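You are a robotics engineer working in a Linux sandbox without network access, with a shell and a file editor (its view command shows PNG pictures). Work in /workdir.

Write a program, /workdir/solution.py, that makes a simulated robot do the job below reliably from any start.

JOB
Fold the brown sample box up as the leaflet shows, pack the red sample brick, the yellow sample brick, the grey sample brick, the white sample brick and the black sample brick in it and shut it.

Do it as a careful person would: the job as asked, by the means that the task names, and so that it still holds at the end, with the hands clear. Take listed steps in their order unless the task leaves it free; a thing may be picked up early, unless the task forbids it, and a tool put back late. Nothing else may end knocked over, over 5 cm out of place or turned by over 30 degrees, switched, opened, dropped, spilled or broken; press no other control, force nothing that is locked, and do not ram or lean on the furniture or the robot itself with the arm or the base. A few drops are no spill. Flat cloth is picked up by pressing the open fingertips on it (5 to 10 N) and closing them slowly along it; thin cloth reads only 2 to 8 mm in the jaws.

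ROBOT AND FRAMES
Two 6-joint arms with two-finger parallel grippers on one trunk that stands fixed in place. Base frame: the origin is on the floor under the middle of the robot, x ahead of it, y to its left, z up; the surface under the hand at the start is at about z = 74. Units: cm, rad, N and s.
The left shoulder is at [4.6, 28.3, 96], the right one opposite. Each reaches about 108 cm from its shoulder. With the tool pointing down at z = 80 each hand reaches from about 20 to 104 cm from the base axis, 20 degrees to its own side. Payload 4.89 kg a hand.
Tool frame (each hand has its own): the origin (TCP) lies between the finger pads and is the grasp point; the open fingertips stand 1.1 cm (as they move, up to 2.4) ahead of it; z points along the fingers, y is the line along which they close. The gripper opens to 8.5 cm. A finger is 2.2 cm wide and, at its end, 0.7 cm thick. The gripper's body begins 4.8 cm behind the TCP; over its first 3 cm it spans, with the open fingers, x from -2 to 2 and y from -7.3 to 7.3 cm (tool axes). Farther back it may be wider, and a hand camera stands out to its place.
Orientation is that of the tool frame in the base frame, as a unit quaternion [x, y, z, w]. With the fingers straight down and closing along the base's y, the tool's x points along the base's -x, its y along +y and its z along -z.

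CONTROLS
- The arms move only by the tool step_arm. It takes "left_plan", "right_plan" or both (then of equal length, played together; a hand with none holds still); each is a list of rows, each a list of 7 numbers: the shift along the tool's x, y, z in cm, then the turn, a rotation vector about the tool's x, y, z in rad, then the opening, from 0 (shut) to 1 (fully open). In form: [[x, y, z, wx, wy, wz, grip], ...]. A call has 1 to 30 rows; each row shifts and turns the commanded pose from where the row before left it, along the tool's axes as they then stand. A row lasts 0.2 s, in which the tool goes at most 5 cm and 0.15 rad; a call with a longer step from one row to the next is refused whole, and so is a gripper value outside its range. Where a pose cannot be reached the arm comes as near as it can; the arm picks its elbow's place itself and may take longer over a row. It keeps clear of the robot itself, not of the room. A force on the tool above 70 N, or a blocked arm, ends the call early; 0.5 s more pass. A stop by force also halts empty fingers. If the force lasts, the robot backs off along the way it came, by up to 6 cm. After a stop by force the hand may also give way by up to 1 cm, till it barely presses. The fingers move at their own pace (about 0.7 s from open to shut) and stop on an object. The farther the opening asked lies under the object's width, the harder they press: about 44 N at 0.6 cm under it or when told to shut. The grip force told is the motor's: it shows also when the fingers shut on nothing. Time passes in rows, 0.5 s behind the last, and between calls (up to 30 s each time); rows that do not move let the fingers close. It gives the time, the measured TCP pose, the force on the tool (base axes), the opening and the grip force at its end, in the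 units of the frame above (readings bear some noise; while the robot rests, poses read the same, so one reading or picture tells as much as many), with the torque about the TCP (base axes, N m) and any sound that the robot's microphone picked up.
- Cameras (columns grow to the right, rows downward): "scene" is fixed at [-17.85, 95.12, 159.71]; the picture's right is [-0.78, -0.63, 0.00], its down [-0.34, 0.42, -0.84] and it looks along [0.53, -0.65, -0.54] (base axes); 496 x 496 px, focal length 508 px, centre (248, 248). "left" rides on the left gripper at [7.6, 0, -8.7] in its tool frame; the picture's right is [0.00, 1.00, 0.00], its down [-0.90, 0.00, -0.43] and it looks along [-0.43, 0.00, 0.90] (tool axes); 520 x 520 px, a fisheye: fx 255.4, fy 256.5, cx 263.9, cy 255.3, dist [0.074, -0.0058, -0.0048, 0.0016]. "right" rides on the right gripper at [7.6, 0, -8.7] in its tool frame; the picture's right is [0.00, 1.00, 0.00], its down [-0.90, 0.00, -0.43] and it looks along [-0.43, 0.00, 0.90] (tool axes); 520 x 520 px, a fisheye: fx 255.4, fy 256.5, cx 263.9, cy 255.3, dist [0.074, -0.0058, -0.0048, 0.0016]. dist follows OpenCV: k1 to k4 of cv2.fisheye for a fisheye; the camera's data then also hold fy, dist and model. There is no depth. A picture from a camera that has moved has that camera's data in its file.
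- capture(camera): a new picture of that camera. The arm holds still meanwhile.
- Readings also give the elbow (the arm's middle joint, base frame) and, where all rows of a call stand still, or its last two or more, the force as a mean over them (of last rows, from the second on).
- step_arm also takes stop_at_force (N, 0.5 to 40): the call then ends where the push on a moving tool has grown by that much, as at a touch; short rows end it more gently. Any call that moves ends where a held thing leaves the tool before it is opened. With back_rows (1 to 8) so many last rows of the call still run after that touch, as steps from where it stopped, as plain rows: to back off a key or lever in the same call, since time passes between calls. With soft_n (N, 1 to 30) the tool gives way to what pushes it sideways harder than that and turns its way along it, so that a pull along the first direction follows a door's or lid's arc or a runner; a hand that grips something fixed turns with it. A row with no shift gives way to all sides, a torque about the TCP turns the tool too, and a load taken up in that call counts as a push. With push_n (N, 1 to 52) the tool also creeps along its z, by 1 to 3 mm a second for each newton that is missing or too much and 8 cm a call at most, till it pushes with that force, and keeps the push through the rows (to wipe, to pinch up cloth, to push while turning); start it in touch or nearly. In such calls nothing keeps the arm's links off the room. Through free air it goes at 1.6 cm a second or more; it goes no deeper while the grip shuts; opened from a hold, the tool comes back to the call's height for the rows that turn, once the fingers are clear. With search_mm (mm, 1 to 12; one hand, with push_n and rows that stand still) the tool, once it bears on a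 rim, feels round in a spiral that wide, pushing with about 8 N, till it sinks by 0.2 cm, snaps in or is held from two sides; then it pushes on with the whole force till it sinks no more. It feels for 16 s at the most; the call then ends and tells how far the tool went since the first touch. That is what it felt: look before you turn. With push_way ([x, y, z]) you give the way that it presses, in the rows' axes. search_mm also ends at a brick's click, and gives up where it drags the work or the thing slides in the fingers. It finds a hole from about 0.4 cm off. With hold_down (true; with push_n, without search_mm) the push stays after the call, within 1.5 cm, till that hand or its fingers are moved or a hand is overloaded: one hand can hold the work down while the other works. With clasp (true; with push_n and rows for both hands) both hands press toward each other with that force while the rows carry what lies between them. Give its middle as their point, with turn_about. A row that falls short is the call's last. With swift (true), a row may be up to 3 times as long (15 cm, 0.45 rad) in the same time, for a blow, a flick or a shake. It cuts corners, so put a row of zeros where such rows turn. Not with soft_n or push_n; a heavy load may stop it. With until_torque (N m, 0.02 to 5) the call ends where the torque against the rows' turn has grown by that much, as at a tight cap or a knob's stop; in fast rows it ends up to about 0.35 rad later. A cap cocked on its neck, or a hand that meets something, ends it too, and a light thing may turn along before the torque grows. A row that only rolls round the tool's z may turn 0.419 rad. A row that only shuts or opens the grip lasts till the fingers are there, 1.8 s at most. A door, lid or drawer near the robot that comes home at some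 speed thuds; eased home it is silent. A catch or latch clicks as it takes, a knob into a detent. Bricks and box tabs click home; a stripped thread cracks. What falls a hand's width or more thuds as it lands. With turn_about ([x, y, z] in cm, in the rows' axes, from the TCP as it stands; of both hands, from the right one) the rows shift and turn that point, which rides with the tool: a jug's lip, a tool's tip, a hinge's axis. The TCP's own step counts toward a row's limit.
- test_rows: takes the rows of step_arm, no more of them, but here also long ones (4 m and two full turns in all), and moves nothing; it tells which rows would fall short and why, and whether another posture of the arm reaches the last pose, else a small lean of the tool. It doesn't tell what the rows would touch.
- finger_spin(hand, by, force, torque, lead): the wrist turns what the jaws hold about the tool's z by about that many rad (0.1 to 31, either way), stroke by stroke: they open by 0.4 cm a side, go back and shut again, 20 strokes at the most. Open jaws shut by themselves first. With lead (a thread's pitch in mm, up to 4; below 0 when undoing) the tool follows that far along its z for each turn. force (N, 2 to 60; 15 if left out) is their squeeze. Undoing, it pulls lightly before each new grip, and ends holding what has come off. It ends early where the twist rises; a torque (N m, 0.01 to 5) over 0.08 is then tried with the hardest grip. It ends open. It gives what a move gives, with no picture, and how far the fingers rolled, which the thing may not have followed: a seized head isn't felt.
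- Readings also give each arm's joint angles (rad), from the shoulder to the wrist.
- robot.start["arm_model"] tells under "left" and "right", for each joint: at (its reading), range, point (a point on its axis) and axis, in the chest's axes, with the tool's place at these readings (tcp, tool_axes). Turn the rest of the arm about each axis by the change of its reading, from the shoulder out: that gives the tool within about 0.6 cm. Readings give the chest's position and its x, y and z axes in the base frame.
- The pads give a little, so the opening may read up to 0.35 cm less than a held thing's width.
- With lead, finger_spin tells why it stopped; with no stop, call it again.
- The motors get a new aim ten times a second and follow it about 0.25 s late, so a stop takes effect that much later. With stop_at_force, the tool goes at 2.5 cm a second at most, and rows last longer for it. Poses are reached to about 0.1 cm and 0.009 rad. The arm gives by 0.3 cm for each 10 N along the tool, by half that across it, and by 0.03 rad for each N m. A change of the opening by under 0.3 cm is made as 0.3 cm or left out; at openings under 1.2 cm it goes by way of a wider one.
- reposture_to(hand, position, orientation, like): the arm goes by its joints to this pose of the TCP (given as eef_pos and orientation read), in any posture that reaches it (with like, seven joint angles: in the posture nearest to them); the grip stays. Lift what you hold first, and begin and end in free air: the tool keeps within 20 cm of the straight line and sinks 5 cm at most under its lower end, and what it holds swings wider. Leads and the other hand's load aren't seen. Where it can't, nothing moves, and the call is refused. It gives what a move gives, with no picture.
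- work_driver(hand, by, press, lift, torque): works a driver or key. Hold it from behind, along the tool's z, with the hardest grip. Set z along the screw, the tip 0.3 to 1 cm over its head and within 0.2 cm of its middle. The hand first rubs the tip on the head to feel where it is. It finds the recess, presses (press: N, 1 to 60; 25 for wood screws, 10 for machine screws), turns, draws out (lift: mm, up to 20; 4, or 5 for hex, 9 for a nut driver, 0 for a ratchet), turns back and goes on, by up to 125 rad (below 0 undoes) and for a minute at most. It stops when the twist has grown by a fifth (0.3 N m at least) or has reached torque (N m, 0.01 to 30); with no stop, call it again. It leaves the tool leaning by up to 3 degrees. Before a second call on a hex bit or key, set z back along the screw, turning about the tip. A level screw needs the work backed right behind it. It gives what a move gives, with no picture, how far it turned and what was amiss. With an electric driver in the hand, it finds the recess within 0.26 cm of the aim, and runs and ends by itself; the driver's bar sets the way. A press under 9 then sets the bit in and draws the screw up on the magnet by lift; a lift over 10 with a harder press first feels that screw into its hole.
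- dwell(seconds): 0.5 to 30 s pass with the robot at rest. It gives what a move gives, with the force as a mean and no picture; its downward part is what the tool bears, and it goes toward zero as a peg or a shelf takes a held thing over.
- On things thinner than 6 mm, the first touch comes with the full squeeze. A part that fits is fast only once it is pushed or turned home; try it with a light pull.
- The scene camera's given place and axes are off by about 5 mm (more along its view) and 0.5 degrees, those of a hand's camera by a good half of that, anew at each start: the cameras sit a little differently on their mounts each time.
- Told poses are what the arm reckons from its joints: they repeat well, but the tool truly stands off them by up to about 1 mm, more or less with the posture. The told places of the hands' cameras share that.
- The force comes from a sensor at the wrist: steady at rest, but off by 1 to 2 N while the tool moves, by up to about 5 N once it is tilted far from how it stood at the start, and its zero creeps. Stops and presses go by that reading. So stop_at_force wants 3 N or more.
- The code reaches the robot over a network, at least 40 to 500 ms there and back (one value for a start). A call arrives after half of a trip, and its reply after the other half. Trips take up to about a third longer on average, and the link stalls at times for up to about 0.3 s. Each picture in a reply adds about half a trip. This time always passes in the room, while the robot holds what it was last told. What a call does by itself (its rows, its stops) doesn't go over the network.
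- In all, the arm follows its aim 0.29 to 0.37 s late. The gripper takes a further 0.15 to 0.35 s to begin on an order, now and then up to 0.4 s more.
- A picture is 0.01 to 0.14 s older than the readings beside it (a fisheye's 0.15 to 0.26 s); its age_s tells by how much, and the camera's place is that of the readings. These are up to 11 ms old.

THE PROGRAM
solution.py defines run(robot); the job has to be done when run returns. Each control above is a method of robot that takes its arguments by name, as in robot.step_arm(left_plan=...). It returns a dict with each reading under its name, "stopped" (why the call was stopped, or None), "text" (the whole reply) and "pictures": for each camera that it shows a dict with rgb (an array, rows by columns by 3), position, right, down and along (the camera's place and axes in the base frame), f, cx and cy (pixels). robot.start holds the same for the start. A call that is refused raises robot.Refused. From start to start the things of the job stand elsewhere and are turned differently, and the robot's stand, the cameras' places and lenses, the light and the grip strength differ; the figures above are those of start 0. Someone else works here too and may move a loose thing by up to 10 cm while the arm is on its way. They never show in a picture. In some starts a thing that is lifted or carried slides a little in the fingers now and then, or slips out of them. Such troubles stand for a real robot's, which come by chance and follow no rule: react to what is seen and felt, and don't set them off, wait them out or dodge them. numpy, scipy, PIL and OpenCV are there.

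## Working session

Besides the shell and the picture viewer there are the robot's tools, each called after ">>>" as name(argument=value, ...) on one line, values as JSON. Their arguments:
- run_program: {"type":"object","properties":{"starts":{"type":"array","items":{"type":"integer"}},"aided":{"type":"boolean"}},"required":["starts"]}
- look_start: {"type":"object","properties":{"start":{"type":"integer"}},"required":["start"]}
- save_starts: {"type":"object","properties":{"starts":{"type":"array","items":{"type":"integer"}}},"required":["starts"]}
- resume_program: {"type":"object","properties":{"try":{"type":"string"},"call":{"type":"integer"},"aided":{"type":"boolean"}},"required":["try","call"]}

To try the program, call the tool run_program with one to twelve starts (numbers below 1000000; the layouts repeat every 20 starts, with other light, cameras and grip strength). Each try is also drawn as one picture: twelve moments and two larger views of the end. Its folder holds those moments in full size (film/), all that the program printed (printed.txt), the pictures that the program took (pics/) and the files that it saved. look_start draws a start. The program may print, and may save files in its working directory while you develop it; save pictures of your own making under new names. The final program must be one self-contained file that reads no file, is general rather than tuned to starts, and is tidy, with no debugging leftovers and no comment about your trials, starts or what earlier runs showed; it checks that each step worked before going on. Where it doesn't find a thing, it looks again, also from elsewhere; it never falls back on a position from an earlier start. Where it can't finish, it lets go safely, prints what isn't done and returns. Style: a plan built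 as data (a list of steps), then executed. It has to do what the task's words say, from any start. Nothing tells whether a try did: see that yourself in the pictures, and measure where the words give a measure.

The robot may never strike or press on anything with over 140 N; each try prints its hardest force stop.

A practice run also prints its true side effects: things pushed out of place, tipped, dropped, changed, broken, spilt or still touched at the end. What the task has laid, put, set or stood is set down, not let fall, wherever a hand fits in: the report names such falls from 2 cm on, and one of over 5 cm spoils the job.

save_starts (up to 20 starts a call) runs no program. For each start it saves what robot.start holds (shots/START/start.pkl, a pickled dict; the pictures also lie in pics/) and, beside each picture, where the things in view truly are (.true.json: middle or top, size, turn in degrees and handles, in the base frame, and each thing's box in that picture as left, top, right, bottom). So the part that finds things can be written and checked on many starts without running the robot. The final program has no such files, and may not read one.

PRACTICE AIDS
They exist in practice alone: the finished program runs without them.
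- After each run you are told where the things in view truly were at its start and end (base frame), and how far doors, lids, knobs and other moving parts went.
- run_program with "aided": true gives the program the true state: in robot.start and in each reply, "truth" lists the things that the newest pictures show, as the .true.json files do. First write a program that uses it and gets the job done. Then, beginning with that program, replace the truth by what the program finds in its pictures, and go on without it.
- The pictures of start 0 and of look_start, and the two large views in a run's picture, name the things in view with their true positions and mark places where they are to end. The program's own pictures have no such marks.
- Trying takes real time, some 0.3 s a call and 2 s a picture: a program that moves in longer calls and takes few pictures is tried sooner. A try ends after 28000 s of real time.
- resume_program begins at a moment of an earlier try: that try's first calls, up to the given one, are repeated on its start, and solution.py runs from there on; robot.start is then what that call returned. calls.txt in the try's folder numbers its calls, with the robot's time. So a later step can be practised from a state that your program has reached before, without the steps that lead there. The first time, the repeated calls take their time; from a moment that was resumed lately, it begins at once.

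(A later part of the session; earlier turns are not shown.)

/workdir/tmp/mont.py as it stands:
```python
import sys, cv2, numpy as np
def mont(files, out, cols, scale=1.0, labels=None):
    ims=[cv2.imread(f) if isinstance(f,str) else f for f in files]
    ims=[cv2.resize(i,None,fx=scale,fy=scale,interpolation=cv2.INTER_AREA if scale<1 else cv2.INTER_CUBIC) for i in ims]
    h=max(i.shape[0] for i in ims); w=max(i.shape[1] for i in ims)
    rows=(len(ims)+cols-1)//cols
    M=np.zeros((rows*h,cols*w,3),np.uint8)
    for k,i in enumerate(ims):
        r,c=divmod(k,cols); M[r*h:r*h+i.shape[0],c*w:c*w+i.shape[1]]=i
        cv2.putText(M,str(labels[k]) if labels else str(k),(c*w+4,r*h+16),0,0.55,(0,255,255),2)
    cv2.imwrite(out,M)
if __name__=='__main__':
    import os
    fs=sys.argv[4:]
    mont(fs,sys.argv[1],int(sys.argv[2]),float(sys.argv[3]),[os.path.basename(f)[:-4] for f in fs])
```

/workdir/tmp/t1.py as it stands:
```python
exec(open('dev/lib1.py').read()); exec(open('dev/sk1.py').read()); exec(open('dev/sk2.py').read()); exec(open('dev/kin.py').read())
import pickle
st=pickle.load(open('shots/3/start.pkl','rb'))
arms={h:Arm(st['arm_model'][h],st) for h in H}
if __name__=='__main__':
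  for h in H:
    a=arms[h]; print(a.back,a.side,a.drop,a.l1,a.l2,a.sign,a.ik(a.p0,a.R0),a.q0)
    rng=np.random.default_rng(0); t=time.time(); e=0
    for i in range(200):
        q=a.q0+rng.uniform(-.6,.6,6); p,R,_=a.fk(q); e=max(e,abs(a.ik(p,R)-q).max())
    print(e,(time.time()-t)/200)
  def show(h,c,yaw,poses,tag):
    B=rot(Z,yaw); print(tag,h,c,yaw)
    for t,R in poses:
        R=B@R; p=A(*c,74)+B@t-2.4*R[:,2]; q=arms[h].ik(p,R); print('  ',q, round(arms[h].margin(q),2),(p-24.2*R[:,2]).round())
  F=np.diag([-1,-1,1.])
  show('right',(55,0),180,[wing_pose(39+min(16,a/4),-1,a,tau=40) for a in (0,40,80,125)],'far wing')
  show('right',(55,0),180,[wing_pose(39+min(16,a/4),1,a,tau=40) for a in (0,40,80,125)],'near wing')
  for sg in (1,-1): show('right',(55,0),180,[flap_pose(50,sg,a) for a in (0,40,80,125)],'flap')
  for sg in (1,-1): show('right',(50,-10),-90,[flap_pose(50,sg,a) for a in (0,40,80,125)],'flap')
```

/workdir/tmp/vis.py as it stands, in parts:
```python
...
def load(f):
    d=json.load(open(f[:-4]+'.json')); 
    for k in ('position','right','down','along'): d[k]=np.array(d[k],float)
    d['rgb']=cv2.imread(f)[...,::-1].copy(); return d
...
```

```bash
cd /workdir; cat dev/kin.py dev/sk3.py dev/e23.py
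```

```text
def turn_angle(axis,a,b):
    a=a-axis*(a@axis); b=b-axis*(b@axis)
    return np.arctan2(axis@cross(a,b),a@b)
def cross(a,b): return np.array([a[1]*b[2]-a[2]*b[1],a[2]*b[0]-a[0]*b[2],a[0]*b[1]-a[1]*b[0]])
def spin(k,t):
    K=np.array([[0,-k[2],k[1]],[k[2],0,-k[0]],[-k[1],k[0],0]])
    return np.eye(3)+np.sin(t)*K+(1-np.cos(t))*K@K
class Arm:
    J=[0,1,3,4,5,6]
    def __init__(s,model,start):
        C=np.array(start['chest axes'],float).T; o=A(*start['chest position'])
        s.q0=np.array(model['at'])[s.J]; s.lim=np.array(model['range'])[s.J]
        s.P=np.array(model['point'])[s.J]@C.T+o; s.ax=np.array([unit(a) for a in np.array(model['axis'])[s.J]])@C.T
        s.p0=C@A(*model['tcp'])+o; s.R0=Rot.from_matrix(C@np.array(model['tool_axes']).T).as_matrix()
        s.back=(s.p0-s.P[4])@s.R0[:,2]; W=s.p0-s.back*s.R0[:,2]; n=s.ax[1]
        s.side=(W-s.P[0])@n; s.drop=(W-s.P[3])@s.ax[4]; s.sign=np.sign(cross(n,s.R0[:,2])@s.ax[4])
        flat=lambda v:v-n*(v@n)
        s.l1=np.linalg.norm(flat(s.P[2]-s.P[1])); s.l2=np.linalg.norm(flat(s.P[3]-s.P[2]))
    def fk(s,q):
        R=np.eye(3); t=np.zeros(3); pts=[]
        for P,a,d in zip(s.P,s.ax,q-s.q0):
            pts.append(R@P+t); Q=R@spin(a,d); t=pts[-1]-Q@P; R=Q
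        return R@s.p0+t,R@s.R0,pts
    def ik(s,p,R):
        z=R[:,2]; W=p-s.back*z; r=(W-s.P[0])*A(1,1,0); L=np.linalg.norm(r)
        if L<abs(s.side)+3: return None
        n=(s.side*r+np.sqrt(L*L-s.side**2)*cross(Z,r))/L**2
        b=s.sign*unit(cross(n,z)); d=W-s.drop*b-s.P[0]; d-=n*(d@n); D=np.linalg.norm(d)
        c=(s.l1**2+D*D-s.l2**2)/(2*s.l1*D)
        if abs(c)>=1: return None
        upper=spin(n,-np.arccos(c))@d*s.l1/D
        Q=np.eye(3); q=[]
        for a,(old,new) in zip(s.ax,((s.ax[1],n),(s.P[2]-s.P[1],upper),(s.P[3]-s.P[2],d-upper),(s.ax[4],b),(s.R0[:,2],z),(s.R0[:,0],R[:,0]))):
            q.append(turn_angle(Q@a,Q@old,new)); Q=Q@spin(a,q[-1])
        mid=s.lim.mean(1)
        return (s.q0+q-mid+np.pi)%(2*np.pi)-np.pi+mid
    def margin(s,q): return -9 if q is None else min(np.min(q-s.lim[:,0]),np.min(s.lim[:,1]-q),q[4]-0.15)
    def balls(s,q):
        p,R,P=s.fk(q); x,y,z=R.T; W=p-s.back*z; E=P[2]+(P[1]-P[0])*0.95; out=[]
        for a,b,r in ((P[1],E,5.5),(E,P[2],6),(P[2],P[3],4.2),(P[3]-(P[4]-P[3])*0.2,P[4],4.2),(P[4]-(W-P[4])*0.2,W,4.2),(W-2*z,p-11*z,4.2),
                      (p-6*z-5.3*y,p-6*z+5.3*y,2.2),(p-9*z+8*x,p-11*z-4.5*x,2.6)):
            n=int(np.linalg.norm(b-a)/r*1.5)+2
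            out.append(np.column_stack([np.linspace(a,b,n),np.full(n,r)]))
        return np.vstack(out)
def gap(a,b): return float(np.min(np.linalg.norm(a[:,None,:3]-b[None,:,:3],axis=2)-a[:,3:]-b[:,3]))
def get_arms(b):
    if not hasattr(b,'arm'):
        import pickle
        st=b.r.start
        b.arm={h:Arm(st['arm_model'][h],st) for h in H}
    return b.arm
def travel(b,h,t,R,n=8,lift=0):
    """joint-space move to tip t, orientation R (box frame)"""
    a=get_arms(b)[h]; b.sync(h); q0=a.ik(*b.cmd[h]); Rw=b.B@R; q1=a.ik(b.c+b.B@np.asarray(t,float)-Rw@b.off[h],Rw)
    assert a.margin(q1)>0,(q1,)
    n=int(max(2,abs(q1-q0).max()/0.12)); way=[]; t0=b.ctip(h)
    for k in np.linspace(0,1,n+1)[1:]:
        Q=a.fk(q0+(q1-q0)*k)[1]; way.append((t0+(t-t0)*k+Z*lift*np.sin(np.pi*k),b.B.T@Q))
    b.go(h,way+[(t,R)],turn=0.148)
def torque(b,h): return b.B.T@A(*b.last[h+'_ft_torque'])
class Fold:
    def __init__(s,beta,part,tau,flip=1,sv=8.6):
        o,l,s.n=lidframe(beta)
        if part==0: s.o=o+l*13.7; s.e=l; side=U
        else: s.o=o+U*part*9.22+l*sv; s.e=U*part; side=l
        t=np.radians(tau); s.d=np.cos(t)*side+np.sin(t)*s.e; s.ax=np.cross(s.e,s.n); s.R=frame(-s.d,s.n*flip); s.lead=1.1*abs(np.cos(t))
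    def clamp(s,a,r=2.0,back=0):
        Q=rot(s.ax,a); return s.o+Q@(s.e*r+s.d*back),Q@s.R
    def straddle(s,a,r=3.1,back=0):
        """tool middle tip, orientation and opening with the upper finger's corner on the panel at angle a"""
        c,sn=np.cos(np.radians(a)),np.sin(np.radians(a)); w=r*sn+0.125*max(0,-c)+0.125+0.5*np.clip((140-a)/40,0,1)
        top=r*sn+0.125*max(0,-c)
        return s.o+s.e*(r*c+0.125*sn+s.lead)+s.n*(top-w/2)+s.d*back,s.R,w
def goW(b,h,steps,step=1.5,**kw):
    """steps: (middle tip, R, w)"""
    rows=[]; c0=b.cmd[h]
    for p,R,w in steps:
        b.use(h,w,0); r=b.rows(h,[(p,R)],step=step); rows+=r
        P,Q=b.cmd[h]
        for row in r: P=P+Q@A(*row[:3]); Q=Q@Rot.from_rotvec(row[3:6]).as_matrix()
        b.cmd[h]=(P,Q)
    b.cmd[h]=c0
    return b.play({h:rows},**kw)
def phase1(b,h,f,top=125):
    b.use(h,7.5); b.off[h]=A(0,0,2.4)
    over(b,h,*f.clamp(0,back=4))
    b.go(h,[f.clamp(0)]+[(*f.clamp(0),0)]*4); b.log('clamp',h)
    b.go(h,[f.clamp(a) for a in np.linspace(0,top,17)[1:]]); b.log('turned',h)
    b.go(h,[f.clamp(a) for a in np.linspace(top,75,8)[1:]])
    b.go(h,[(*f.clamp(75),3)]*3+[f.clamp(a,back=6) for a in (75,50,25)]); b.log('free',h)
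def phase2(b,h,f,top,far=False):
    p,R,w=f.straddle(90); b.use(h,w)
    if far: over(b,h,p+f.e*2.5+f.d*2,R)
    else: b.go(h,[(p+f.e*2.5+f.d*2,R)])
    goW(b,h,[(p+f.e*x,R,w) for x in (2.5,1.5,0.7,0)]); b.log('at 90',h,cam=h)
    goW(b,h,[f.straddle(a) for a in (100,110,120,130,130)]); b.log('at 130',h)
    goW(b,h,[f.straddle(a) for a in (140,140,top,top,top,top)]); b.log('at top',h,cam=h)
    p,R,w=f.straddle(top)
    goW(b,h,[(p+f.n*0.8,R,3.5)]*3+[(p+f.n*1.2+f.e*5.5,R,3.5),(p+f.n*1.2+f.e*5.5+f.d*3,R,3.5)]); b.log('free',h,cam=h)
def carry(b,H,c,yaw,G,RH,lift=0.4):
    b.sync(H); b.go(H,[(G+Z*lift,RH)]); c0=b.c.copy(); y0=np.degrees(np.arctan2(b.B[1,0],b.B[0,0])); d=(yaw-y0+180)%360-180
    for k in (1,2):
        rebase(b,c0+(A(*c,74)-c0)*k/2,y0+d*k/2); b.go(H,[(G+Z*lift,RH)],step=2,turn=0.1)
    b.go(H,[(G,RH)])
def over(b,h,t,R,z=22):
    b.sync(h); t0=b.ctip(h); b.go(h,[(A(t0[0],t0[1],max(z,t0[2])),)]); travel(b,h,A(t[0],t[1],max(z,t[2])),R); b.go(h,[(t,R)])
def phase2(b,h,f,wend,far=False):
    p,R,w=f.straddle(90); b.use(h,w)
    if far: over(b,h,p+f.e*2.5+f.d*2,R)
    else: b.go(h,[(p+f.e*2.5+f.d*2,R)])
    at=lambda x,w:(f.o+f.e*(x+f.lead)+f.n*(w/2-0.3),R,w)
    goW(b,h,[(p+f.e*x,R,w) for x in (2.5,1.5,0.7,0)]+[at(-1,3.5),at(-2,3.1),at(-2.8,2.8),at(-3.5,2.6),at(-4.1,2.6)]); b.log('in',h)
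    goW(b,h,[at(-4.1,wend)]*5); b.log('at top',h,cam=h)
    goW(b,h,[(at(-4.1,4.6)[0],R,6.2)]*4+[(at(3.5,4.6)[0],R,6.2)]); b.go(h,[(b.ctip(h)+f.d*3,)]); b.log('free',h,cam=h)
def block(b,H,flip=1):
    R=rot(U,40)@frame(-Z,U*flip); p=A(0,-8.45,1.6)
    b.use(H,7); over(b,H,p-V*2,R,z=10); b.go(H,[(p,R)])
def lidpt(beta,alpha,s):
    a=np.radians(alpha); o=lidframe(beta)[0]; l=A(0,-np.cos(a),np.sin(a)); n=A(0,np.sin(a),np.cos(a))
    return o+l*s+n*0.125,n
def pushpose(be,al,s,ln,off=0):
    p,n=lidpt(be,al,s); R=rot(U,-ln)@frame(-Z,-U)
    return p+n*(1.1*abs(n@R[:,0])+off),R
def shut(b,h,H):
    b.use(h,7); p,R=pushpose(30,150,10,65,1.5)
    over(b,h,p+V*7+Z*2,R); b.go(h,[(p,R)]); b.log('behind',h,cam=h)
    b.go(h,[pushpose(be,180-be,10-(be-30)/20,65-(be-30)/4) for be in (40,50,60,70,80,90)]); b.log('upright',h+' '+H,cam='left')
    for als in ((80,70,60),(50,40),(33,27),(22,17),(12,8),(4,0)):
        b.go(h,[pushpose(90,al,11-al*4/90,al*50/90) for al in als],step=1.2,stop_at_force=20); b.log('a%d'%als[-1],h,cam='left')
        if b.last['stopped']: break
    dwell(b,2); b.sync(h); b.go(h,[(b.ctip(h)+Z*k,) for k in (0.5,1,2,4,8,14)]); dwell(b,2); b.log('free',h,cam='left right scene')

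def phase2(b,h,f,wend,far=False):
    R=f.R
    at=lambda x,top,w:(f.o+f.e*(x+f.lead)+f.n*(top-w/2),R,w)
    p=at(3.2,2.0,5)[0]; b.use(h,5)
    if far: over(b,h,p+f.d*2,R)
    else: b.go(h,[(p+f.d*2,R)])
    goW(b,h,[at(x,t,5) for x,t in ((3.2,2),(1.7,2.1),(0.7,2.5),(0,2.7),(-0.7,2.8),(-1.4,2.8))]); b.log('in',h)
    goW(b,h,[at(-1.8,2.9,3.4)]*2+[at(-2.3,2.6,3),at(-2.8,2.2,2.6),at(-3.3,wend-0.2,wend),at(-3.8,wend-0.2,wend)]+[at(-4.1,wend-0.2,wend)]*3); dwell(b,6); b.log('at top',h,cam=h)
    goW(b,h,[at(-4.1,4,6.2)]*2+[at(-4.1,5,6.2)]*2+[at(3.5,5,6.2)]); b.go(h,[(b.ctip(h)+f.d*3,)]); b.log('free',h,cam=h)
def rowsW(b,h,steps,step):
    rows=[]; c0=b.cmd[h]
    for p,R,w in steps:
        b.use(h,w,0); r=b.rows(h,[(p,R)],step=step); rows+=r
        P,Q=b.cmd[h]
        for row in r: P=P+Q@A(*row[:3]); Q=Q@Rot.from_rotvec(row[3:6]).as_matrix()
        b.cmd[h]=(P,Q)
    b.cmd[h]=c0; return rows
def goW2(b,plans,step=1.5,**kw): return b.play({h:rowsW(b,h,s,step) for h,s in plans.items()},**kw)
def leaned(lean,flip): return rot(U,lean)@frame(-Z,V*flip)
def closer(be,al,s,lean,flip,w=6.5,off=0):
    p,n=lidpt(be,al,s); y=A(0,-np.cos(np.radians(lean)),np.sin(np.radians(lean)))
    return p+n*(off+max(0,-0.7*(y@n)))-y*w/2,leaned(-lean,flip),w
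def astride(al,flip,w=6.5,be=86,Q=A(0,7.85,3.8)):
    o,n=lidpt(be,al,0); l=A(0,-np.cos(np.radians(al)),np.sin(np.radians(al))); d=o-Q
    s=-(d@l)+np.sqrt((d@l)**2-d@d+w*w); p=o+l*s
    return (p+Q)/2,leaned(-np.degrees(np.arctan2(p[2]-Q[2],Q[1]-p[1])),flip),w
def tucker(al,ph,flip,r=2.9,w=0,be=86,zmin=6.45):
    o=lidframe(be)[0]+13.7*A(0,-np.cos(np.radians(al)),np.sin(np.radians(al))); g=np.radians(al+90-ph)
    f=A(0,-np.sin(g),-np.cos(g)); n=A(0,-np.cos(g),np.sin(g)); y=A(0,np.cos(np.radians(55)),np.sin(np.radians(55)))
    r=min(r,(o[2]-zmin)/np.cos(g)) if g<1 else r
    return o+f*r+n*0.125-y*0.7*np.clip(-(y@n)*4,-1,1),leaned(55,flip),w
def shut2(b,h,H,f1,f2,be0=37):
    b.use(H,0); R=leaned(55,f2); p=A(0,-8.0,3.0); over(b,H,p-V*2,R,z=12); b.go(H,[(p,R)]); b.log('block',H,cam=H)
    p,R,w=closer(be0-5,185-be0,12,50,f1,off=1); b.use(h,w); over(b,h,p+V*5,R)
    goW(b,h,[(p,R,w)]+[closer(be,180-be,12-7*(be-be0)/(90-be0),50+10*(be-be0)/(90-be0),f1) for be in np.linspace(be0,90,8)]); b.log('upright',h)
    goW(b,h,[closer(90,al,s,ln,f1) for al,s,ln in ((80,5.2,58),(70,5.4,55),(60,5.6,52),(50,5.9,48),(42,6.1,43))]); b.log('a42',h)
    goW(b,h,[astride(al,f1) for al in (35,29,24)]); b.log('a24',h+' '+H,cam=H)
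    p,R,w=tucker(24,45,f2)
    goW(b,H,[(A(0,-11,4),R,0),(A(0,-11,p[2]+1),R,0)]+[tucker(24,ph,f2) for ph in range(45,100,10)]); b.log('tucked',h+' '+H,cam=H)
    for als in ((21,18),(15,12)):
        goW2(b,{h:[astride(al,f1) for al in als],H:[tucker(al,95,f2) for al in als]}); b.log('a%d'%als[-1],h+' '+H)
    goW(b,H,[(A(0,-10,6.5),R,0)]); b.log('off',h,cam=H)
    goW(b,h,[astride(al,f1) for al in (9,6,3,1)]); dwell(b,3); b.log('down',h)
    p,R,w=astride(3,f1); goW(b,h,[(p+Z*k+V*0.3*min(k,2),R,w) for k in (0.3,0.7,1.5,3,6,12)]); b.log('free',h,cam=H)
    dwell(b,20); b.log('later',h,cam='scene')
def shut3(b,h,H,f1,f2,top=108):
    p,R,w=tucker(22,45,f2)
    goW(b,H,[(A(0,-11,4),R,0),(A(0,-11,p[2]+1),R,0)]+[tucker(22,ph,f2) for ph in np.linspace(45,top,7)]); b.log('tucked',h+' '+H,cam=H)
    for als in ((20,18),(15,12)):
        goW2(b,{h:[astride(al,f1) for al in als],H:[tucker(al,top,f2) for al in als]}); b.log('a%d'%als[-1],h+' '+H)
    goW(b,H,[(A(0,-10,6.5),R,0)]); b.log('off',h,cam=H)
    goW(b,h,[astride(al,f1) for al in (9,6,3,1)]); dwell(b,3); b.log('down',h)
    p,R,w=astride(3,f1)
    for ks in ((0.3,0.7),(1.5,),(3,6,12)): goW(b,h,[(p+Z*k+V*0.3*min(k,2),R,w) for k in ks]); b.log('free',h)
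    dwell(b,20); b.log('later',h,cam='scene left')
def run(robot):
    b=Bot(robot); rebase(b,(47.2,-10.9),-150)
    h='right'; H='left'; b.use(H,0); b.use(h,6.5)
    shut3(b,h,H,-1,-1)
```

>>> resume_program(try="033_start3", call=259, aided=true)

```text
start 3: the program ran to its end; ended at 674 s after 14 calls; force stops 0; side effects: none; picture: runs/034_start3/film.png
truly, at the start (base frame, cm): brown sample box middle [48.6, -4.0, 74.1], turned -88.0 degrees; red sample brick middle [54.6, -27.9, 74.9], turned 36.0 degrees; brown sample box inside top [48.8, -4.0, 74.3], turned -88.0 degrees; yellow sample brick middle [44.5, -26.2, 74.9], turned 2.0 degrees; grey sample brick middle [63.9, -21.0, 74.9], turned -35.0 degrees; white sample brick middle [55.2, 24.6, 74.9], turned 44.0 degrees; black sample brick middle [46.6, 21.9, 74.9], turned -162.0 degrees; leaflet middle [76.5, 35.3, 87.3], turned -101.0 degrees; brown sample box left lid wing middle [67.6, 7.6, 74.1], turned to 0.0 degrees (shut 90.0, open 0.0); brown sample box left back ear middle [57.9, 8.3, 74.1], turned to 0.0 degrees (shut 90.0, open 0.0); brown sample box right back ear middle [58.7, -15.7, 74.1], turned to 0.0 degrees (shut 90.0, open 0.0); brown sample box right side middle [49.0, -16.0, 74.1], turned to 0.0 degrees (shut 90.0, open 0.0); brown sample box left side middle [48.2, 8.0, 74.1], turned to 0.0 degrees (shut 90.0, open 0.0); brown sample box right lid wing middle [68.3, -14.4, 74.1], turned to 0.0 degrees (shut 90.0, open 0.0); brown sample box lid middle [67.6, -3.4, 74.1], turned to 0.0 degrees (shut 90.0, open 0.0); brown sample box right front ear middle [39.0, -16.4, 74.1], turned to -0.0 degrees (shut 90.0, open 0.0)
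truly, at the end (base frame, cm): brown sample box middle [47.4, -10.9, 74.1], turned -148.0 degrees; brown sample box wall top middle [43.7, -4.8, 78.9], turned to 84.3 degrees (shut 90.0, open 0.0); brown sample box front wall middle [43.5, -4.6, 76.5], turned to 89.4 degrees (shut 90.0, open 0.0); brown sample box lid flap middle [44.1, -5.6, 77.2], turned to 87.9 degrees (shut 90.0, open 0.0); brown sample box inner wall middle [43.9, -5.2, 76.6], turned to 94.7 degrees (shut 90.0, open 0.0); brown sample box lid middle [47.8, -11.5, 79.0], turned to 91.5 degrees (shut 90.0, open 0.0); brown sample box back wall middle [51.3, -17.3, 76.5], turned to 87.2 degrees (shut 90.0, open 0.0); brown sample box left side middle [55.6, -5.9, 76.5], turned to 90.3 degrees (shut 90.0, open 0.0); brown sample box right lid wing middle [39.8, -16.0, 77.2], turned to 90.0 degrees (shut 90.0, open 0.0); brown sample box right side middle [39.2, -15.9, 76.5], turned to 90.3 degrees (shut 90.0, open 0.0)
truly, parts that move: brown sample box left lid wing turns from 90 (shut) to 0 (open) degrees: 0 at the start, 0 to 87.9 on the way, 87.9 at the end; brown sample box left back ear turns from 90 (shut) to 0 (open) degrees: 0 at the start, 0 to 94.3 on the way, 89.5 at the end; brown sample box right back ear turns from 90 (shut) to 0 (open) degrees: 0 at the start, 0 to 93.6 on the way, 89.4 at the end; brown sample box right side turns from 90 (shut) to 0 (open) degrees: 0 at the start, 0 to 90.4 on the way, 90.3 at the end; brown sample box left side turns from 90 (shut) to 0 (open) degrees: 0 at the start, 0 to 90.4 on the way, 90.3 at the end; brown sample box right lid wing turns from 90 (shut) to 0 (open) degrees: 0 at the start, 0 to 90.4 on the way, 90 at the end; brown sample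 box lid turns from 90 (shut) to 0 (open) degrees: 0 at the start, 0 to 91.5 on the way, 91.5 at the end; brown sample box right front ear turns from 90 (shut) to 0 (open) degrees: -0 at the start, -0 to 89.6 on the way, 89.6 at the end
636s/13 tucked r:[0.07 5.16 5.6 ] F[-1.   2.3  0.7] w6.53 l:[-0.08 -5.76  6.56] F[-3.5 -6.7  3.4] w0.0 Fl=102 Wt=84 Lid=75 Bw=85 Fw=89 Iw=95 RBe=89 LBe=89 Rw=90 box=[-0.2  0.1  0.1],-148,t0
638s/18 a18 r:[0.04 4.96 5.22] F[0.1 3.3 0.9] w6.53 l:[-0.1  -5.91  5.91] F[-2.6 -6.8  3.3] w0.0 Fl=101 Wt=84 Lid=78 Bw=86 Fw=89 Iw=95 RBe=89 LBe=89 Rw=90 box=[-0.2  0.1  0.1],-148,t0
640s/21 a12 r:[0.02 4.89 5.14] F[0.1 3.9 4.9] w6.6 l:[-0.06 -6.16  5.77] F[-2.8 -6.5  0.7] w0.0 Fl=95 Wt=84 Lid=80 Fw=89 Iw=95 Bw=86 RBe=89 LBe=89 Rw=90 box=[-0.2  0.1  0.1],-148,t0
641s/26 off r:[0.02 4.88 5.13] F[0.2 3.9 5.4] w6.6 Lid=80 Bw=86 Wt=84 Fl=92 Fw=89 Iw=95 RBe=89 LBe=89 Rw=90 box=[-0.2  0.1  0.1],-148,t0
647s/39 down r:[-0.01  4.65  4.41] F[-0.1  1.4  2.8] w6.53 Lid=91 Bw=88 Wt=84 Fw=89 Fl=89 Iw=95 RBe=90 LBe=90 Rw=90 box=[-0.2  0.1  0.1],-148,t0
649s/41 free r:[0.05 4.88 5.14] F[0.1 0.6 0.1] w6.47 Lid=92 Bw=87 Wt=84 Fw=89 Fl=88 Iw=95 RBe=89 LBe=90 Rw=90 box=[-0.2  0.1  0.1],-148,t0
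650s/42 free r:[0.02 5.06 5.99] F[0.3 1.  0.4] w6.47 Lid=92 Bw=87 Wt=84 Fw=89 Fl=88 Iw=95 RBe=89 LBe=90 Rw=90 box=[-0.2  0.1  0.1],-148,t0
652s/44 free r:[ 0.07  5.27 16.48] F[-0.4  0.6  0.2] w6.47 Wt=84 Fw=89 Fl=88 Iw=95 Lid=92 Bw=87 Lw=88 Ls=90 Rw=90 box=[-0.2  0.1  0.1],-148,t0
673s/64 later r:[ 0.07  5.27 16.46] F[-0.6  0.8  0.1] w6.47 Wt=84 Fw=89 Fl=88 Iw=95 Lid=92 Bw=87 Lw=88 Ls=90 Rw=90 box=[-0.2  0.1  0.1],-148,t0
```

View /workdir/runs/034_start3/film.png

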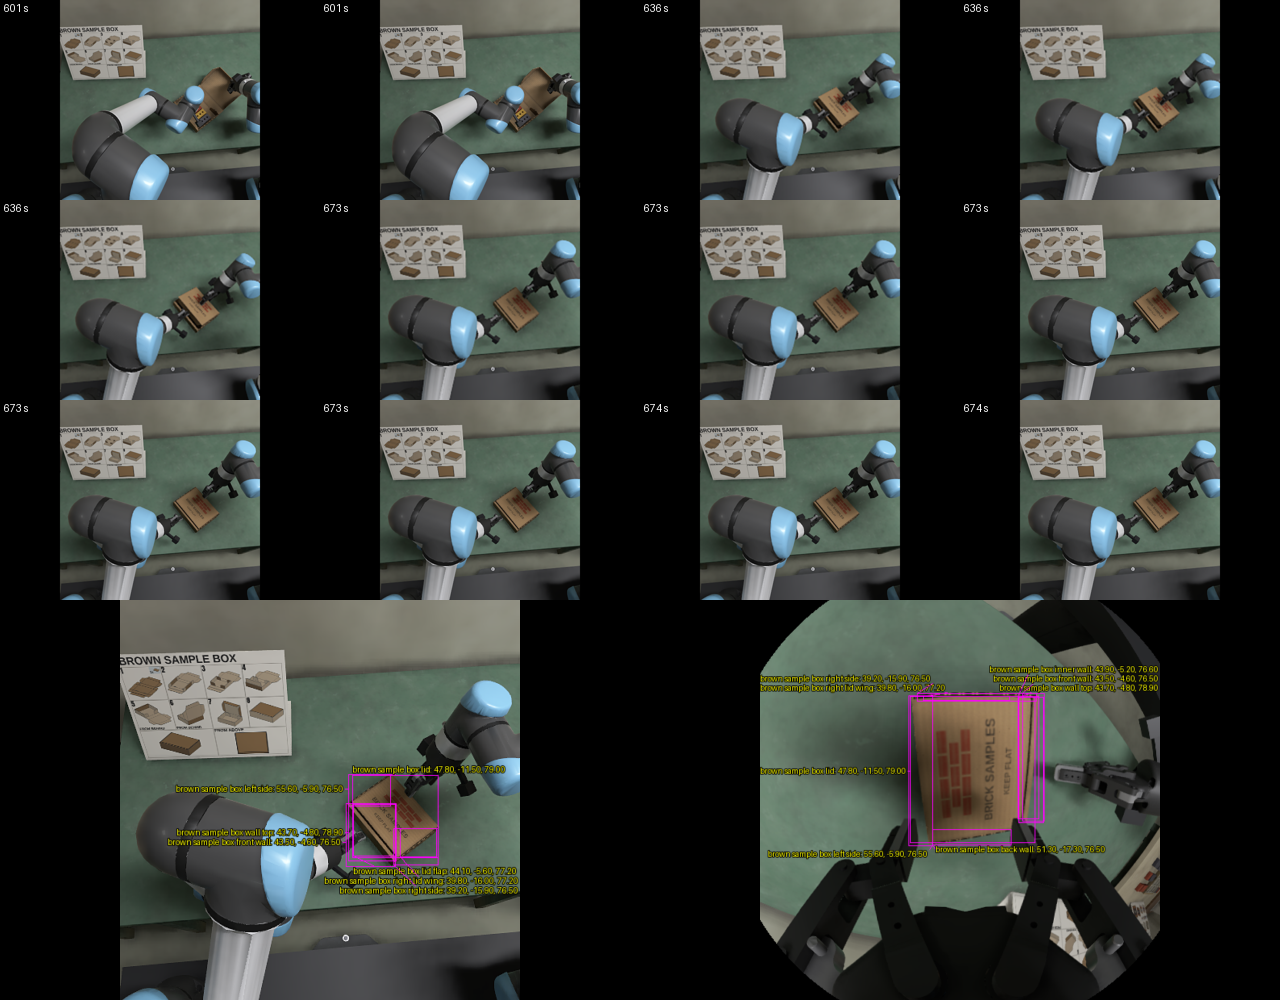

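```bash
cd /workdir; for f in e9 e12 e13 e14 e15 e16 e20 e21 e22; do echo "### $f"; cat dev/$f.py; done; cat tmp/vis.py; cat tmp/t2.py
```

```text
### e9
def run(robot):
    b=Bot(robot)
    b.log('h',cam='scene')
    side_wall(b,'right','left',1); park(b,'left',-1); b.log('R',cam='right')
    side_wall(b,'left','right',-1); b.log('L',cam='left')
    ear(b,'left',-1,-1); b.log('',cam='left'); ear(b,'left',-1,1)
    park(b,'right',1)
    hold(b,'left',(-3,0),-U,20,y=camy(-U))
    b.log('',cam='right')
    ear(b,'right',1,-1); ear(b,'right',1,1)
    up(b,'right',16); b.log('end',cam='right')
### e12
def run(robot):
    b=Bot(robot)
    b.log('h',cam='right')
    b.use('left',0); b.use('right',8.5)
    H='left'; h='right'
    b.sync(H); b.go(H,[(b.ctip(H)+Z*8,)])
    RH=frame(-Z,-U); b.use(H,3,0); b.off[H]=A(0,0,2.4); G=A(-9.65,2.0,1.0)
    b.go(H,[(G+Z*7,RH),(G,RH)])
    b.go(H,[(G,RH,0)]*4); b.log('pinch',H)
    b.go(H,[(G+Z*2.5,rot(U,-4)@RH)],step=1); b.log('lift',H)
    c=Crease((-6,-7.4),-V,9.93,1)
    b.use(h,7,1); R=c.tool(35)
    b.go(h,[(A(-6,-20,12),R),(A(-6,-19,0.7),R),(A(-6,-16.4,0.7),R)]); b.log('under',h,cam='right scene')
    b.go(H,[(G,RH)],step=1); b.log('lower',H)
    for a0,a1 in ((12,30),(35,50),(55,75)):
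        b.go(h,[(c.at(8.9-(a-10)*0.012,a,MID),) for a in np.linspace(a0,a1,5)],step=1); b.log('up',h)
    dwell(b,2); b.log('held',h)
    t=b.ctip(h); b.go(h,[(t-V*11,),(A(0,-21,6.5),)]); b.log('free',h,cam='right')
    b.use(h,4.3,-1)
    R=c.tool(38)
    b.go(h,[(A(0,-17,6.5),R),(A(0,-12.5,7),R)],step=1.5); b.log('B0',h)
    b.go(h,[(A(0,-8.2,8.0),R)],step=1.); b.log('B',h,cam='scene')
    def P(th,r=3.2):
        a=np.radians(th)
        return A(0,-7.2-r*np.cos(a),4.9+r*np.sin(a))+0.5*A(0,-np.sin(a),-np.cos(a))
    for ths in ((100,115,130),(145,160,175),(185,195,205)):
        b.go(h,[(P(t),) for t in ths],step=0.6); b.log('th%d'%ths[-1],h)
    b.log('',cam='scene right')
    for th,ln in ((215,30),(230,22),(245,12)):
        b.use(h,4.3-(th-205)*0.045,-1)
        b.go(h,[(P(th),c.tool(ln))]*2,step=0.5); b.log('th%d'%th,h)
    for w in (1.8,1.2,0.8):
        b.use(h,w,1); b.go(h,[(A(0,-7.55,1.5),c.tool(0))]*3,step=0.5); b.log('w%.1f'%w,h)
    dwell(b,2); b.log('',h)
    b.use(h,4,0); b.go(h,[(A(0,-7.1,1.7),)]*3+[(A(0,-7.1,14),)]); b.log('end',h,cam='right scene')
### e13
def run(robot):
    b=Bot(robot)
    b.c=A(48.9,-4.05,74)
    H='left'; h='right'
    b.use(H,0); b.use('right',0,-1)
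    RH=frame(-Z,-U); b.off[H]=A(0,0,2.4); G=A(-9.76,1.94,0.4)
    b.go(H,[(G+Z*3.2,rot(U,-4)@RH)],step=1)
    R=front_tool(42)
    b.go(h,[(A(-6,-21,12),R),(A(-6,-19.5,0.9),R),(A(-6,-16.4,0.9),R)]); b.log('under',h,cam='right')
    b.go(H,[(G,RH)],step=1); b.log('lower',H)
    goB(b,h,[(-6,roll_pose(a,42,3)[0],42,0) for a in (15,22,30)]); b.log('a30',h)
    goB(b,h,[(u,roll_pose(a,40,3)[0],40,w) for a,u,w in ((38,-6,1.5),(46,-5.5,3),(54,-4.5,4.6),(62,-3.5,4.6))]); b.log('a62',h)
    goB(b,h,[(u,roll_pose(a,38,3)[0],38,4.6) for a,u in ((70,-2.5),(78,-1.5),(86,-0.5),(90,0),(100,0))]); b.log('a100',h)
    for ths in ((110,120,130),(140,150,160),(170,180,190)):
        goB(b,h,[(0,roll_pose(a,38,3)[0],38,4.6) for a in ths]); b.log('th%d'%ths[-1],h)
    b.log('',cam='right')
    for th,ln in ((205,33),(220,27),(235,19),(248,11),(258,5),(265,2),(270,0)):
        p,w=roll_pose(th,ln,3)
        goB(b,h,[(0,p,ln,w)]*3); b.log('th%d w%.1f'%(th,w),h)
    dwell(b,2); b.log('',h)
    b.sync(h); b.use(h,4,0); b.go(h,[(A(0,-7.1,2),)]*3+[(A(0,-7.1,14),)]); b.log('end',h,cam='right scene')
### e14
def run(robot):
    b=Bot(robot)
    b.c=A(48.9,-4.05,74)
    H='left'; h='right'
    b.use(H,0); b.use('right',3.5,-1)
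    b.log('',h,cam='right')
    for ln,w,z in ((18,3.5,2.6),(8,3.5,1.6),(0,3.4,0.55)):
        goB(b,h,[(0,A(-7.55+w*np.cos(np.radians(ln)),z),ln,w)]*2); b.log('w%.1f'%w,h)
    for w in (2.6,1.9,1.3,0.6):
        goB(b,h,[(0,A(-7.55+max(w,0.9),0.55),0,w)]*3); b.log('w%.1f'%w,h)
    dwell(b,2); b.log('',h)
    b.sync(h); b.use(h,1.4,0); b.go(h,[(A(0,-7.1,0.6),)]*3); b.log('rel',h)
    b.use(h,4,0); b.go(h,[(A(0,-7.1,0.7),)]*3+[(A(0,-7.1,14),)]); b.log('end',h,cam='right scene')
### e15
def run(robot):
    b=Bot(robot)
    b.c=A(48.8,-3.9,74)
    H='left'; h='right'
    b.use(H,0); b.use(h,0)
    b.go(h,[(A(0,-7.07,6.5),)]*4+[(A(0,-7.07,5.3),)]); b.log('',h,cam='right')
    b.press(h,(0,0,-15),8); b.log('seat',h); print(b.last['text'][-300:],[k for k in b.last])
    b.sync(h); b.go(h,[(A(0,-7,14),)]); b.sync(h); b.log('seated',h)
    b.off[H]=A(0,0,2.4); G=b.ctip(H); RH=b.R(H)
    b.go(h,[(A(12,0,16),)])
    raise_lid(b,H,h,G,RH,1)
    b.log('',cam='right')
    wing(b,h,1,54)
    b.go(h,[(A(6,18,30),frame(-Z,-U))])
    flap(b,h,1,52)
    b.log('end',cam='right scene')
### e16
def run(robot):
    b=Bot(robot)
    b.c=A(48.8,-3.9,74)
    b.use('left',0); b.use('right',0); b.log('',cam='right')
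    b.go('right',[(A(12,4,14),frame(-Z,-U))])
    ear(b,'right',1,1,start=30)
    G,RH=pinch(b,'right',1)
    letgo(b,'left'); b.log('',cam='left')
    ear(b,'left',-1,1,start=30)
    raise_lid(b,'right','left',G,RH,-1)
    b.go('left',[(A(-22,5,20),frame(-Z,-U))]); b.log('',cam='left')
    letgo(b,'right')
    for n,u in (('red',0),('yellow',3.45),('grey',6.9)): brick(b,'right',n,u)
    b.go('right',[(A(25,0,20),)])
    for n,u in (('white',-3.45),('black',-6.9)): brick(b,'left',n,u)
    b.go('left',[(A(-25,0,20),)]); b.log('packed',cam='scene')
### e20
def run(robot):
    robot.start['arm_model']
    b=Bot(robot); rebase(b,(55,0),180)
    h='right'; H='left'; b.use(H,0); b.off[H]=A(0,0,2.4); RH=frame(-Z,-V); G=A(0,-7.07,1.2)
    b.go(h,[(b.ctip(h)+Z*8,)])
    b.press(H,(0,0,-20),5,hold_down=True)
    phase2(b,h,Fold(39,-1,40,1),146,True)
    b.go(h,[(b.ctip(h)+Z*10+U*3,)])
    carry(b,H,(47,-11),-150,G,RH); b.press(H,(0,0,-20),5,hold_down=True); b.log('moved',H,cam=h)
    f=Fold(39,1,40,1); phase1(b,h,f); phase2(b,h,f,150)
    f=Fold(39,0,60,1); phase1(b,h,f,115); phase2(b,h,f,163)
    b.log('end',cam='scene')
### e21
def run(robot):
    b=Bot(robot); rebase(b,(47,-11),-150)
    h='right'; H='left'; b.use(H,0); b.off[H]=A(0,0,2.4); RH=frame(-Z,-V); G=A(0,-7.07,1.2)
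    f=Fold(37,0,60,1); phase2(b,h,f,1.1)
    letgo(b,H); block(b,H,1); b.log('block',H,cam='left')
    shut(b,h,H)
### e22
def run(robot):
    b=Bot(robot); rebase(b,(47.2,-10.9),-150)
    h='right'; H='left'; b.use(H,7); b.use(h,7)
    b.log('',h,cam='left right')
    for F in (8,15,22,30):
        b.press(h,(0,0,-F),8); b.log('F%d'%F,h)
    b.log('',h,cam='left right')
    b.sync(h)
    for k in (1,1,1,3): b.go(h,[(b.ctip(h)+Z*k,)]); b.log('up',h)
import json, cv2, numpy as np, glob
def load(f):
    d=json.load(open(f[:-4]+'.json')); 
    for k in ('position','right','down','along'): d[k]=np.array(d[k],float)
    d['rgb']=cv2.imread(f)[...,::-1].copy(); return d
def project(p,P):
    d=np.asarray(P,float)-p['position']
    x=d@p['right']; y=d@p['down']; z=d@p['along']
    if p.get('model')=='fisheye':
        r=np.hypot(x,y)+1e-9; t=np.arctan2(r,z); k=p['dist']; t2=t*t
        td=t*(1+t2*(k[0]+t2*(k[1]+t2*(k[2]+t2*k[3]))))
        return np.stack([p['cx']+p['f']*td*x/r,p['cy']+p['fy']*td*y/r],-1)
    return np.stack([p['cx']+p['f']*x/z,p['cy']+p['f']*y/z],-1)
def ortho(p,c,yaw,xr,yr,res,z):
    u=np.array([np.cos(yaw),np.sin(yaw),0]); f=np.array([-np.sin(yaw),np.cos(yaw),0])
    X,Y=np.meshgrid(np.arange(xr[0],xr[1],res),np.arange(yr[1],yr[0],-res))
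    P=np.array([c[0],c[1],z])+X[...,None]*u+Y[...,None]*f
    q=project(p,P).astype(np.float32)
    return cv2.remap(p['rgb'],q[...,0],q[...,1],cv2.INTER_CUBIC),q,P
__name__='x'
exec(open('tmp/t1.py').read())
def show(h,c,yaw,poses,tag):
    B=rot(Z,yaw); print(tag,h,c,yaw)
    for t,R in poses:
        R=B@R; p=A(*c,74)+B@t-2.4*R[:,2]; q=arms[h].ik(p,R); print('  ',q, round(arms[h].margin(q),2),(p-24.2*R[:,2]).round())
```

```bash
cd /workdir; cat tmp/t1.py | head -20; python3 - <<'E'
import pickle,json,glob,numpy as np
s=pickle.load(open('shots/3/start.pkl','rb'))
print([k for k in s])
print(s['arm_model']['right']['range'], s['arm_model']['left']['range'])
print({k:(v if k!='rgb' else v.shape) for k,v in s['pictures']['left'].items()})
zs=[]
for i in range(20):
    for f in glob.glob(f'shots/{i}/pics/*scene.true.json'):
        t=json.load(open(f)); t=t['things'] if isinstance(t,dict) else t
        zs+= [(i,x['centre'][2]) for x in t if x['name']=='brown sample box']
print(zs)
s=pickle.load(open('shots/7/start.pkl','rb')); print([ (k,s[k]) for k in s if 'chest' in k or 'eef' in k])
E
ls shots/3/pics; for r in 013 014 015; do echo $r; tail -22 runs/${r}_start3/calls.txt | cut -c1-110 | head -3; cut -c1-170 runs/${r}_start3/printed.txt | head -22; done
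```

```text
exec(open('dev/lib1.py').read()); exec(open('dev/sk1.py').read()); exec(open('dev/sk2.py').read()); exec(open('dev/kin.py').read())
import pickle
st=pickle.load(open('shots/3/start.pkl','rb'))
arms={h:Arm(st['arm_model'][h],st) for h in H}
if __name__=='__main__':
  for h in H:
    a=arms[h]; print(a.back,a.side,a.drop,a.l1,a.l2,a.sign,a.ik(a.p0,a.R0),a.q0)
    rng=np.random.default_rng(0); t=time.time(); e=0
    for i in range(200):
        q=a.q0+rng.uniform(-.6,.6,6); p,R,_=a.fk(q); e=max(e,abs(a.ik(p,R)-q).max())
    print(e,(time.time()-t)/200)
  def show(h,c,yaw,poses,tag):
    B=rot(Z,yaw); print(tag,h,c,yaw)
    for t,R in poses:
        R=B@R; p=A(*c,74)+B@t-2.4*R[:,2]; q=arms[h].ik(p,R); print('  ',q, round(arms[h].margin(q),2),(p-24.2*R[:,2]).round())
  F=np.diag([-1,-1,1.])
  show('right',(55,0),180,[wing_pose(39+min(16,a/4),-1,a,tau=40) for a in (0,40,80,125)],'far wing')
  show('right',(55,0),180,[wing_pose(39+min(16,a/4),1,a,tau=40) for a in (0,40,80,125)],'near wing')
  for sg in (1,-1): show('right',(55,0),180,[flap_pose(50,sg,a) for a in (0,40,80,125)],'flap')
  for sg in (1,-1): show('right',(50,-10),-90,[flap_pose(50,sg,a) for a in (0,40,80,125)],'flap')
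['stopped', 'text', 'clock', 'left_eef_pos', 'left_orientation', 'left_contact_force', 'left_ft_torque', 'left_opening', 'left_finger_force', 'left_joint angles', 'left_elbow', 'right_eef_pos', 'right_orientation', 'right_contact_force', 'right_ft_torque', 'right_opening', 'right_finger_force', 'right_joint angles', 'right_elbow', 'chest position', 'chest axes', 'pictures', 'arm_model']
[[-2.96706, 2.96706], [-1.65806, 1.95477], [0.0, 0.0], [0.03491, 2.86234], [-1.15192, 4.76475], [-2.96706, 2.96706], [-3.05433, 3.05433]] [[-2.96706, 2.96706], [-1.65806, 1.95477], [0.0, 0.0], [0.03491, 2.86234], [-1.15192, 4.76475], [-2.96706, 2.96706], [-3.05433, 3.05433]]
{'position': array([ 57.16,  23.27, 107.09]), 'right': array([ 4.0e-04,  1.0e+00, -1.1e-03]), 'down': array([9.016e-01, 2.000e-04, 4.326e-01]), 'along': array([ 0.4326, -0.0012, -0.9016]), 'f': 255.4, 'cx': 263.9, 'cy': 255.3, 'fy': 256.5, 'dist': array([ 0.074 , -0.0058, -0.0048,  0.0016]), 'model': 'fisheye', 'age_s': 0.185, 'rgb': (520, 520, 3)}
[(0, 74.1), (1, 74.1), (2, 74.1), (3, 74.1), (4, 74.1), (5, 74.1), (6, 74.1), (7, 74.1), (8, 74.1), (9, 74.1), (10, 74.1), (11, 74.1), (12, 74.1), (13, 74.1), (14, 74.1), (15, 74.1), (16, 74.1), (17, 74.1), (18, 74.1), (19, 74.1)]
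[('left_eef_pos', [55.82, 5.06, 104.75]), ('right_eef_pos', [53.18, -55.54, 105.62]), ('chest position', [0.01, 0.01, 96.02]), ('chest axes', [[1.0, 0.0004, 0.0], [-0.0004, 1.0, 0.0], [0.0, 0.0, 1.0]])]
000_left.json
000_left.png
000_left.true.json
000_right.json
000_right.png
000_right.true.json
000_scene.json
000_scene.png
000_scene.true.json
013
61 154.4 s step_arm
62 160.3 s dwell
63 163.0 s step_arm
192s/2 h LBe=64 Ls=84 RBe=64 LFe=87 Rs=84 RFe=87 box=[0.  0.  0.1],-88,t0
202s/21 edge r:[  0.13 -16.82  -0.04] F[  1.4 -12.    1.2] w8.55 LBe=64 Ls=84 RFe=87 LFe=87 RBe=64 box=[0.  0.4 0.1],-88,t0
205s/25 pry r:[  0.08 -15.11   4.85] F[-0.3 -0.2 -0.2] w8.52 LBe=64 RFe=87 Ls=84 LFe=87 RBe=64 box=[0.  0.5 0.1],-88,t0
014
69 175.7 s step_arm
70 181.5 s dwell
71 184.2 s step_arm
196s/11 h r:[  0.04 -18.03   0.3 ] F[-0.5  0.  -0.5] w8.52 l:[-1.11  2.94  0.73] F[-3.  -6.5 22.5] w0.0 LBe=64 Ls=84 RFe=87 LFe=87 RBe=64 Rs=84 box=[0.  0.  0.1],-88,t0
200s/17 near r:[  0.11 -17.46   0.  ] F[-0.2 -0.3  0.5] w8.52 LBe=64 Ls=84 RFe=87 LFe=87 RBe=64 Rs=84 box=[0.  0.1 0.1],-88,t0
203s/22 edge r:[  0.15 -16.87  -0.03] F[  1.2 -11.8   0.8] w8.55 l:[-1.1   3.24  0.71] F[-1.9  1.7 21.4] w0.0 LBe=64 Ls=84 RFe=87 LFe=87 RBe=64 Rs=84 box=[0.  0.4 0.1],-8
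204s/25 pry 1 r:[  0.15 -16.83   0.12] F[ -1.4 -10.8  -0.6] w8.55 l:[-1.1   3.28  0.71] F[-1.8  2.7 20.8] w0.0 LBe=64 Ls=84 RFe=87 LFe=87 RBe=64 Rs=84 box=[0.  0.4 0.1],-
206s/27 pry 2 r:[  0.16 -16.8    0.28] F[  1.1 -11.3  -0.1] w8.55 l:[-1.09  3.3   0.73] F[-1.6  3.3 21. ] w0.0 Wt=1 Iw=1 Fw=1 LBe=64 Ls=84 RFe=87 LFe=87 RBe=64 Rs=84 box=
207s/30 pry 4 r:[  0.15 -16.74   0.65] F[  0.1 -11.   -0.5] w8.55 l:[-1.1   3.32  0.73] F[-1.5  3.9 20.9] w0.0 Wt=2 Iw=2 Fw=2 LBe=64 Ls=84 RFe=87 LFe=87 RBe=64 Rs=84 box=
207s/33  Wt=2 Iw=2 Fw=2 LBe=64 Ls=84 RFe=87 LFe=87 RBe=64 Rs=84 box=[0.  0.4 0.1],-88,t0
209s/36 pry 7 r:[  0.14 -16.64   1.15] F[  1.4 -11.8   0.2] w8.55 l:[-1.1   3.33  0.73] F[-1.8  4.3 20.5] w0.0 Wt=5 Iw=4 Fw=2 LBe=64 Ls=84 RFe=87 LFe=87 RBe=64 Rs=84 box=
211s/39 pry 11 r:[  0.13 -16.51   1.83] F[ 1.  -9.   0.5] w8.55 l:[-1.1   3.34  0.73] F[-1.6  4.4 20.5] w0.0 Wt=6 Iw=6 Fw=5 LBe=64 Ls=84 RFe=87 LFe=87 RBe=64 Rs=84 box=[0
212s/42 pry 16 r:[  0.12 -16.27   2.67] F[ 0.9 -8.6  0.3] w8.55 l:[-1.1   3.34  0.73] F[-1.6  4.4 20.8] w0.0 Iw=8 Wt=8 Fw=8 LBe=64 Ls=84 RFe=87 LFe=87 RBe=64 Rs=84 box=[0
214s/45 pry 22 r:[  0.12 -15.82   3.68] F[ 2.1 -7.9  0.3] w8.55 l:[-1.1   3.34  0.73] F[-1.8  4.2 20.8] w0.0 Iw=10 Wt=11 Fw=12 LBe=64 RFe=87 LFe=87 Ls=84 RBe=64 Rs=84 box
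215s/48 pry 30 r:[  0.09 -15.03   4.91] F[-0.5  0.  -1.1] w8.52 l:[-1.1   3.34  0.72] F[-1.9  3.6 21.6] w0.0 Wt=-1 Fw=1 Iw=-1 LBe=64 RFe=87 LFe=87 Ls=84 RBe=64 Rs=84 box=
015
64 165.2 s step_arm
65 169.4 s step_arm
66 171.1 s step_arm
196s/10 h r:[  0.09 -17.93   0.24] F[-0.4  0.2 -0.5] w8.52 l:[-1.11  2.94  0.73] F[-3.1 -6.6 22.8] w0.0 LBe=64 Ls=84 RFe=87 LFe=87 RBe=64 Rs=84 box=[0.  0.  0.1],-88,t0
200s/16 near r:[  0.04 -17.41  -0.01] F[-0.8 -1.1  1.7] w8.52 LBe=64 Ls=84 LFe=87 RFe=87 RBe=64 Rs=84 box=[0.  0.1 0.1],-88,t0
203s/21 edge r:[  0.1  -17.04  -0.03] F[ 1.6 -9.1  3.7] w8.55 LBe=64 Ls=84 RFe=87 LFe=87 RBe=64 Rs=84 box=[0.  0.2 0.1],-88,t0
204s/24 pry 10 r:[  0.09 -16.79   1.54] F[ 0.3 -7.3 -0.2] w8.55 Wt=5 Iw=4 Fw=5 LBe=64 Ls=84 RFe=87 LFe=87 RBe=64 Rs=84 box=[0.  0.3 0.1],-88,t0
206s/28 pry 20 r:[  0.11 -16.2    3.26] F[ 0.8 -8.5  0.8] w8.55 Iw=9 Wt=10 Fw=10 LBe=64 RFe=87 LFe=87 Ls=84 RBe=64 Rs=84 box=[0.  0.3 0.1],-88,t0
208s/31 pry 30 r:[  0.07 -15.1    4.74] F[-0.3  0.  -0.4] w8.52 Wt=-1 Fw=1 Iw=-1 LBe=64 LFe=87 RFe=87 Ls=84 RBe=64 Rs=84 box=[0.  0.3 0.1],-88,t0
209s/34 off r:[  0.13 -16.8    5.73] F[-0.2  0.5 -1.1] w8.52 Wt=-1 Iw=-1 LBe=64 Fw=1 Ls=84 RFe=87 LFe=87 RBe=64 Rs=84 box=[0.  0.3 0.1],-88,t0
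```

```bash
cd /workdir; python3 tmp/mont.py tmp/m.png 4 0.75 shots/7/pics/000_left.png shots/7/pics/000_right.png shots/15/pics/000_left.png shots/15/pics/000_right.png shots/14/pics/000_left.png shots/14/pics/000_right.png shots/2/pics/000_left.png shots/2/pics/000_right.png shots/1/pics/000_left.png shots/1/pics/000_right.png shots/10/pics/000_left.png shots/10/pics/000_right.png
```

```text
(no output)
```

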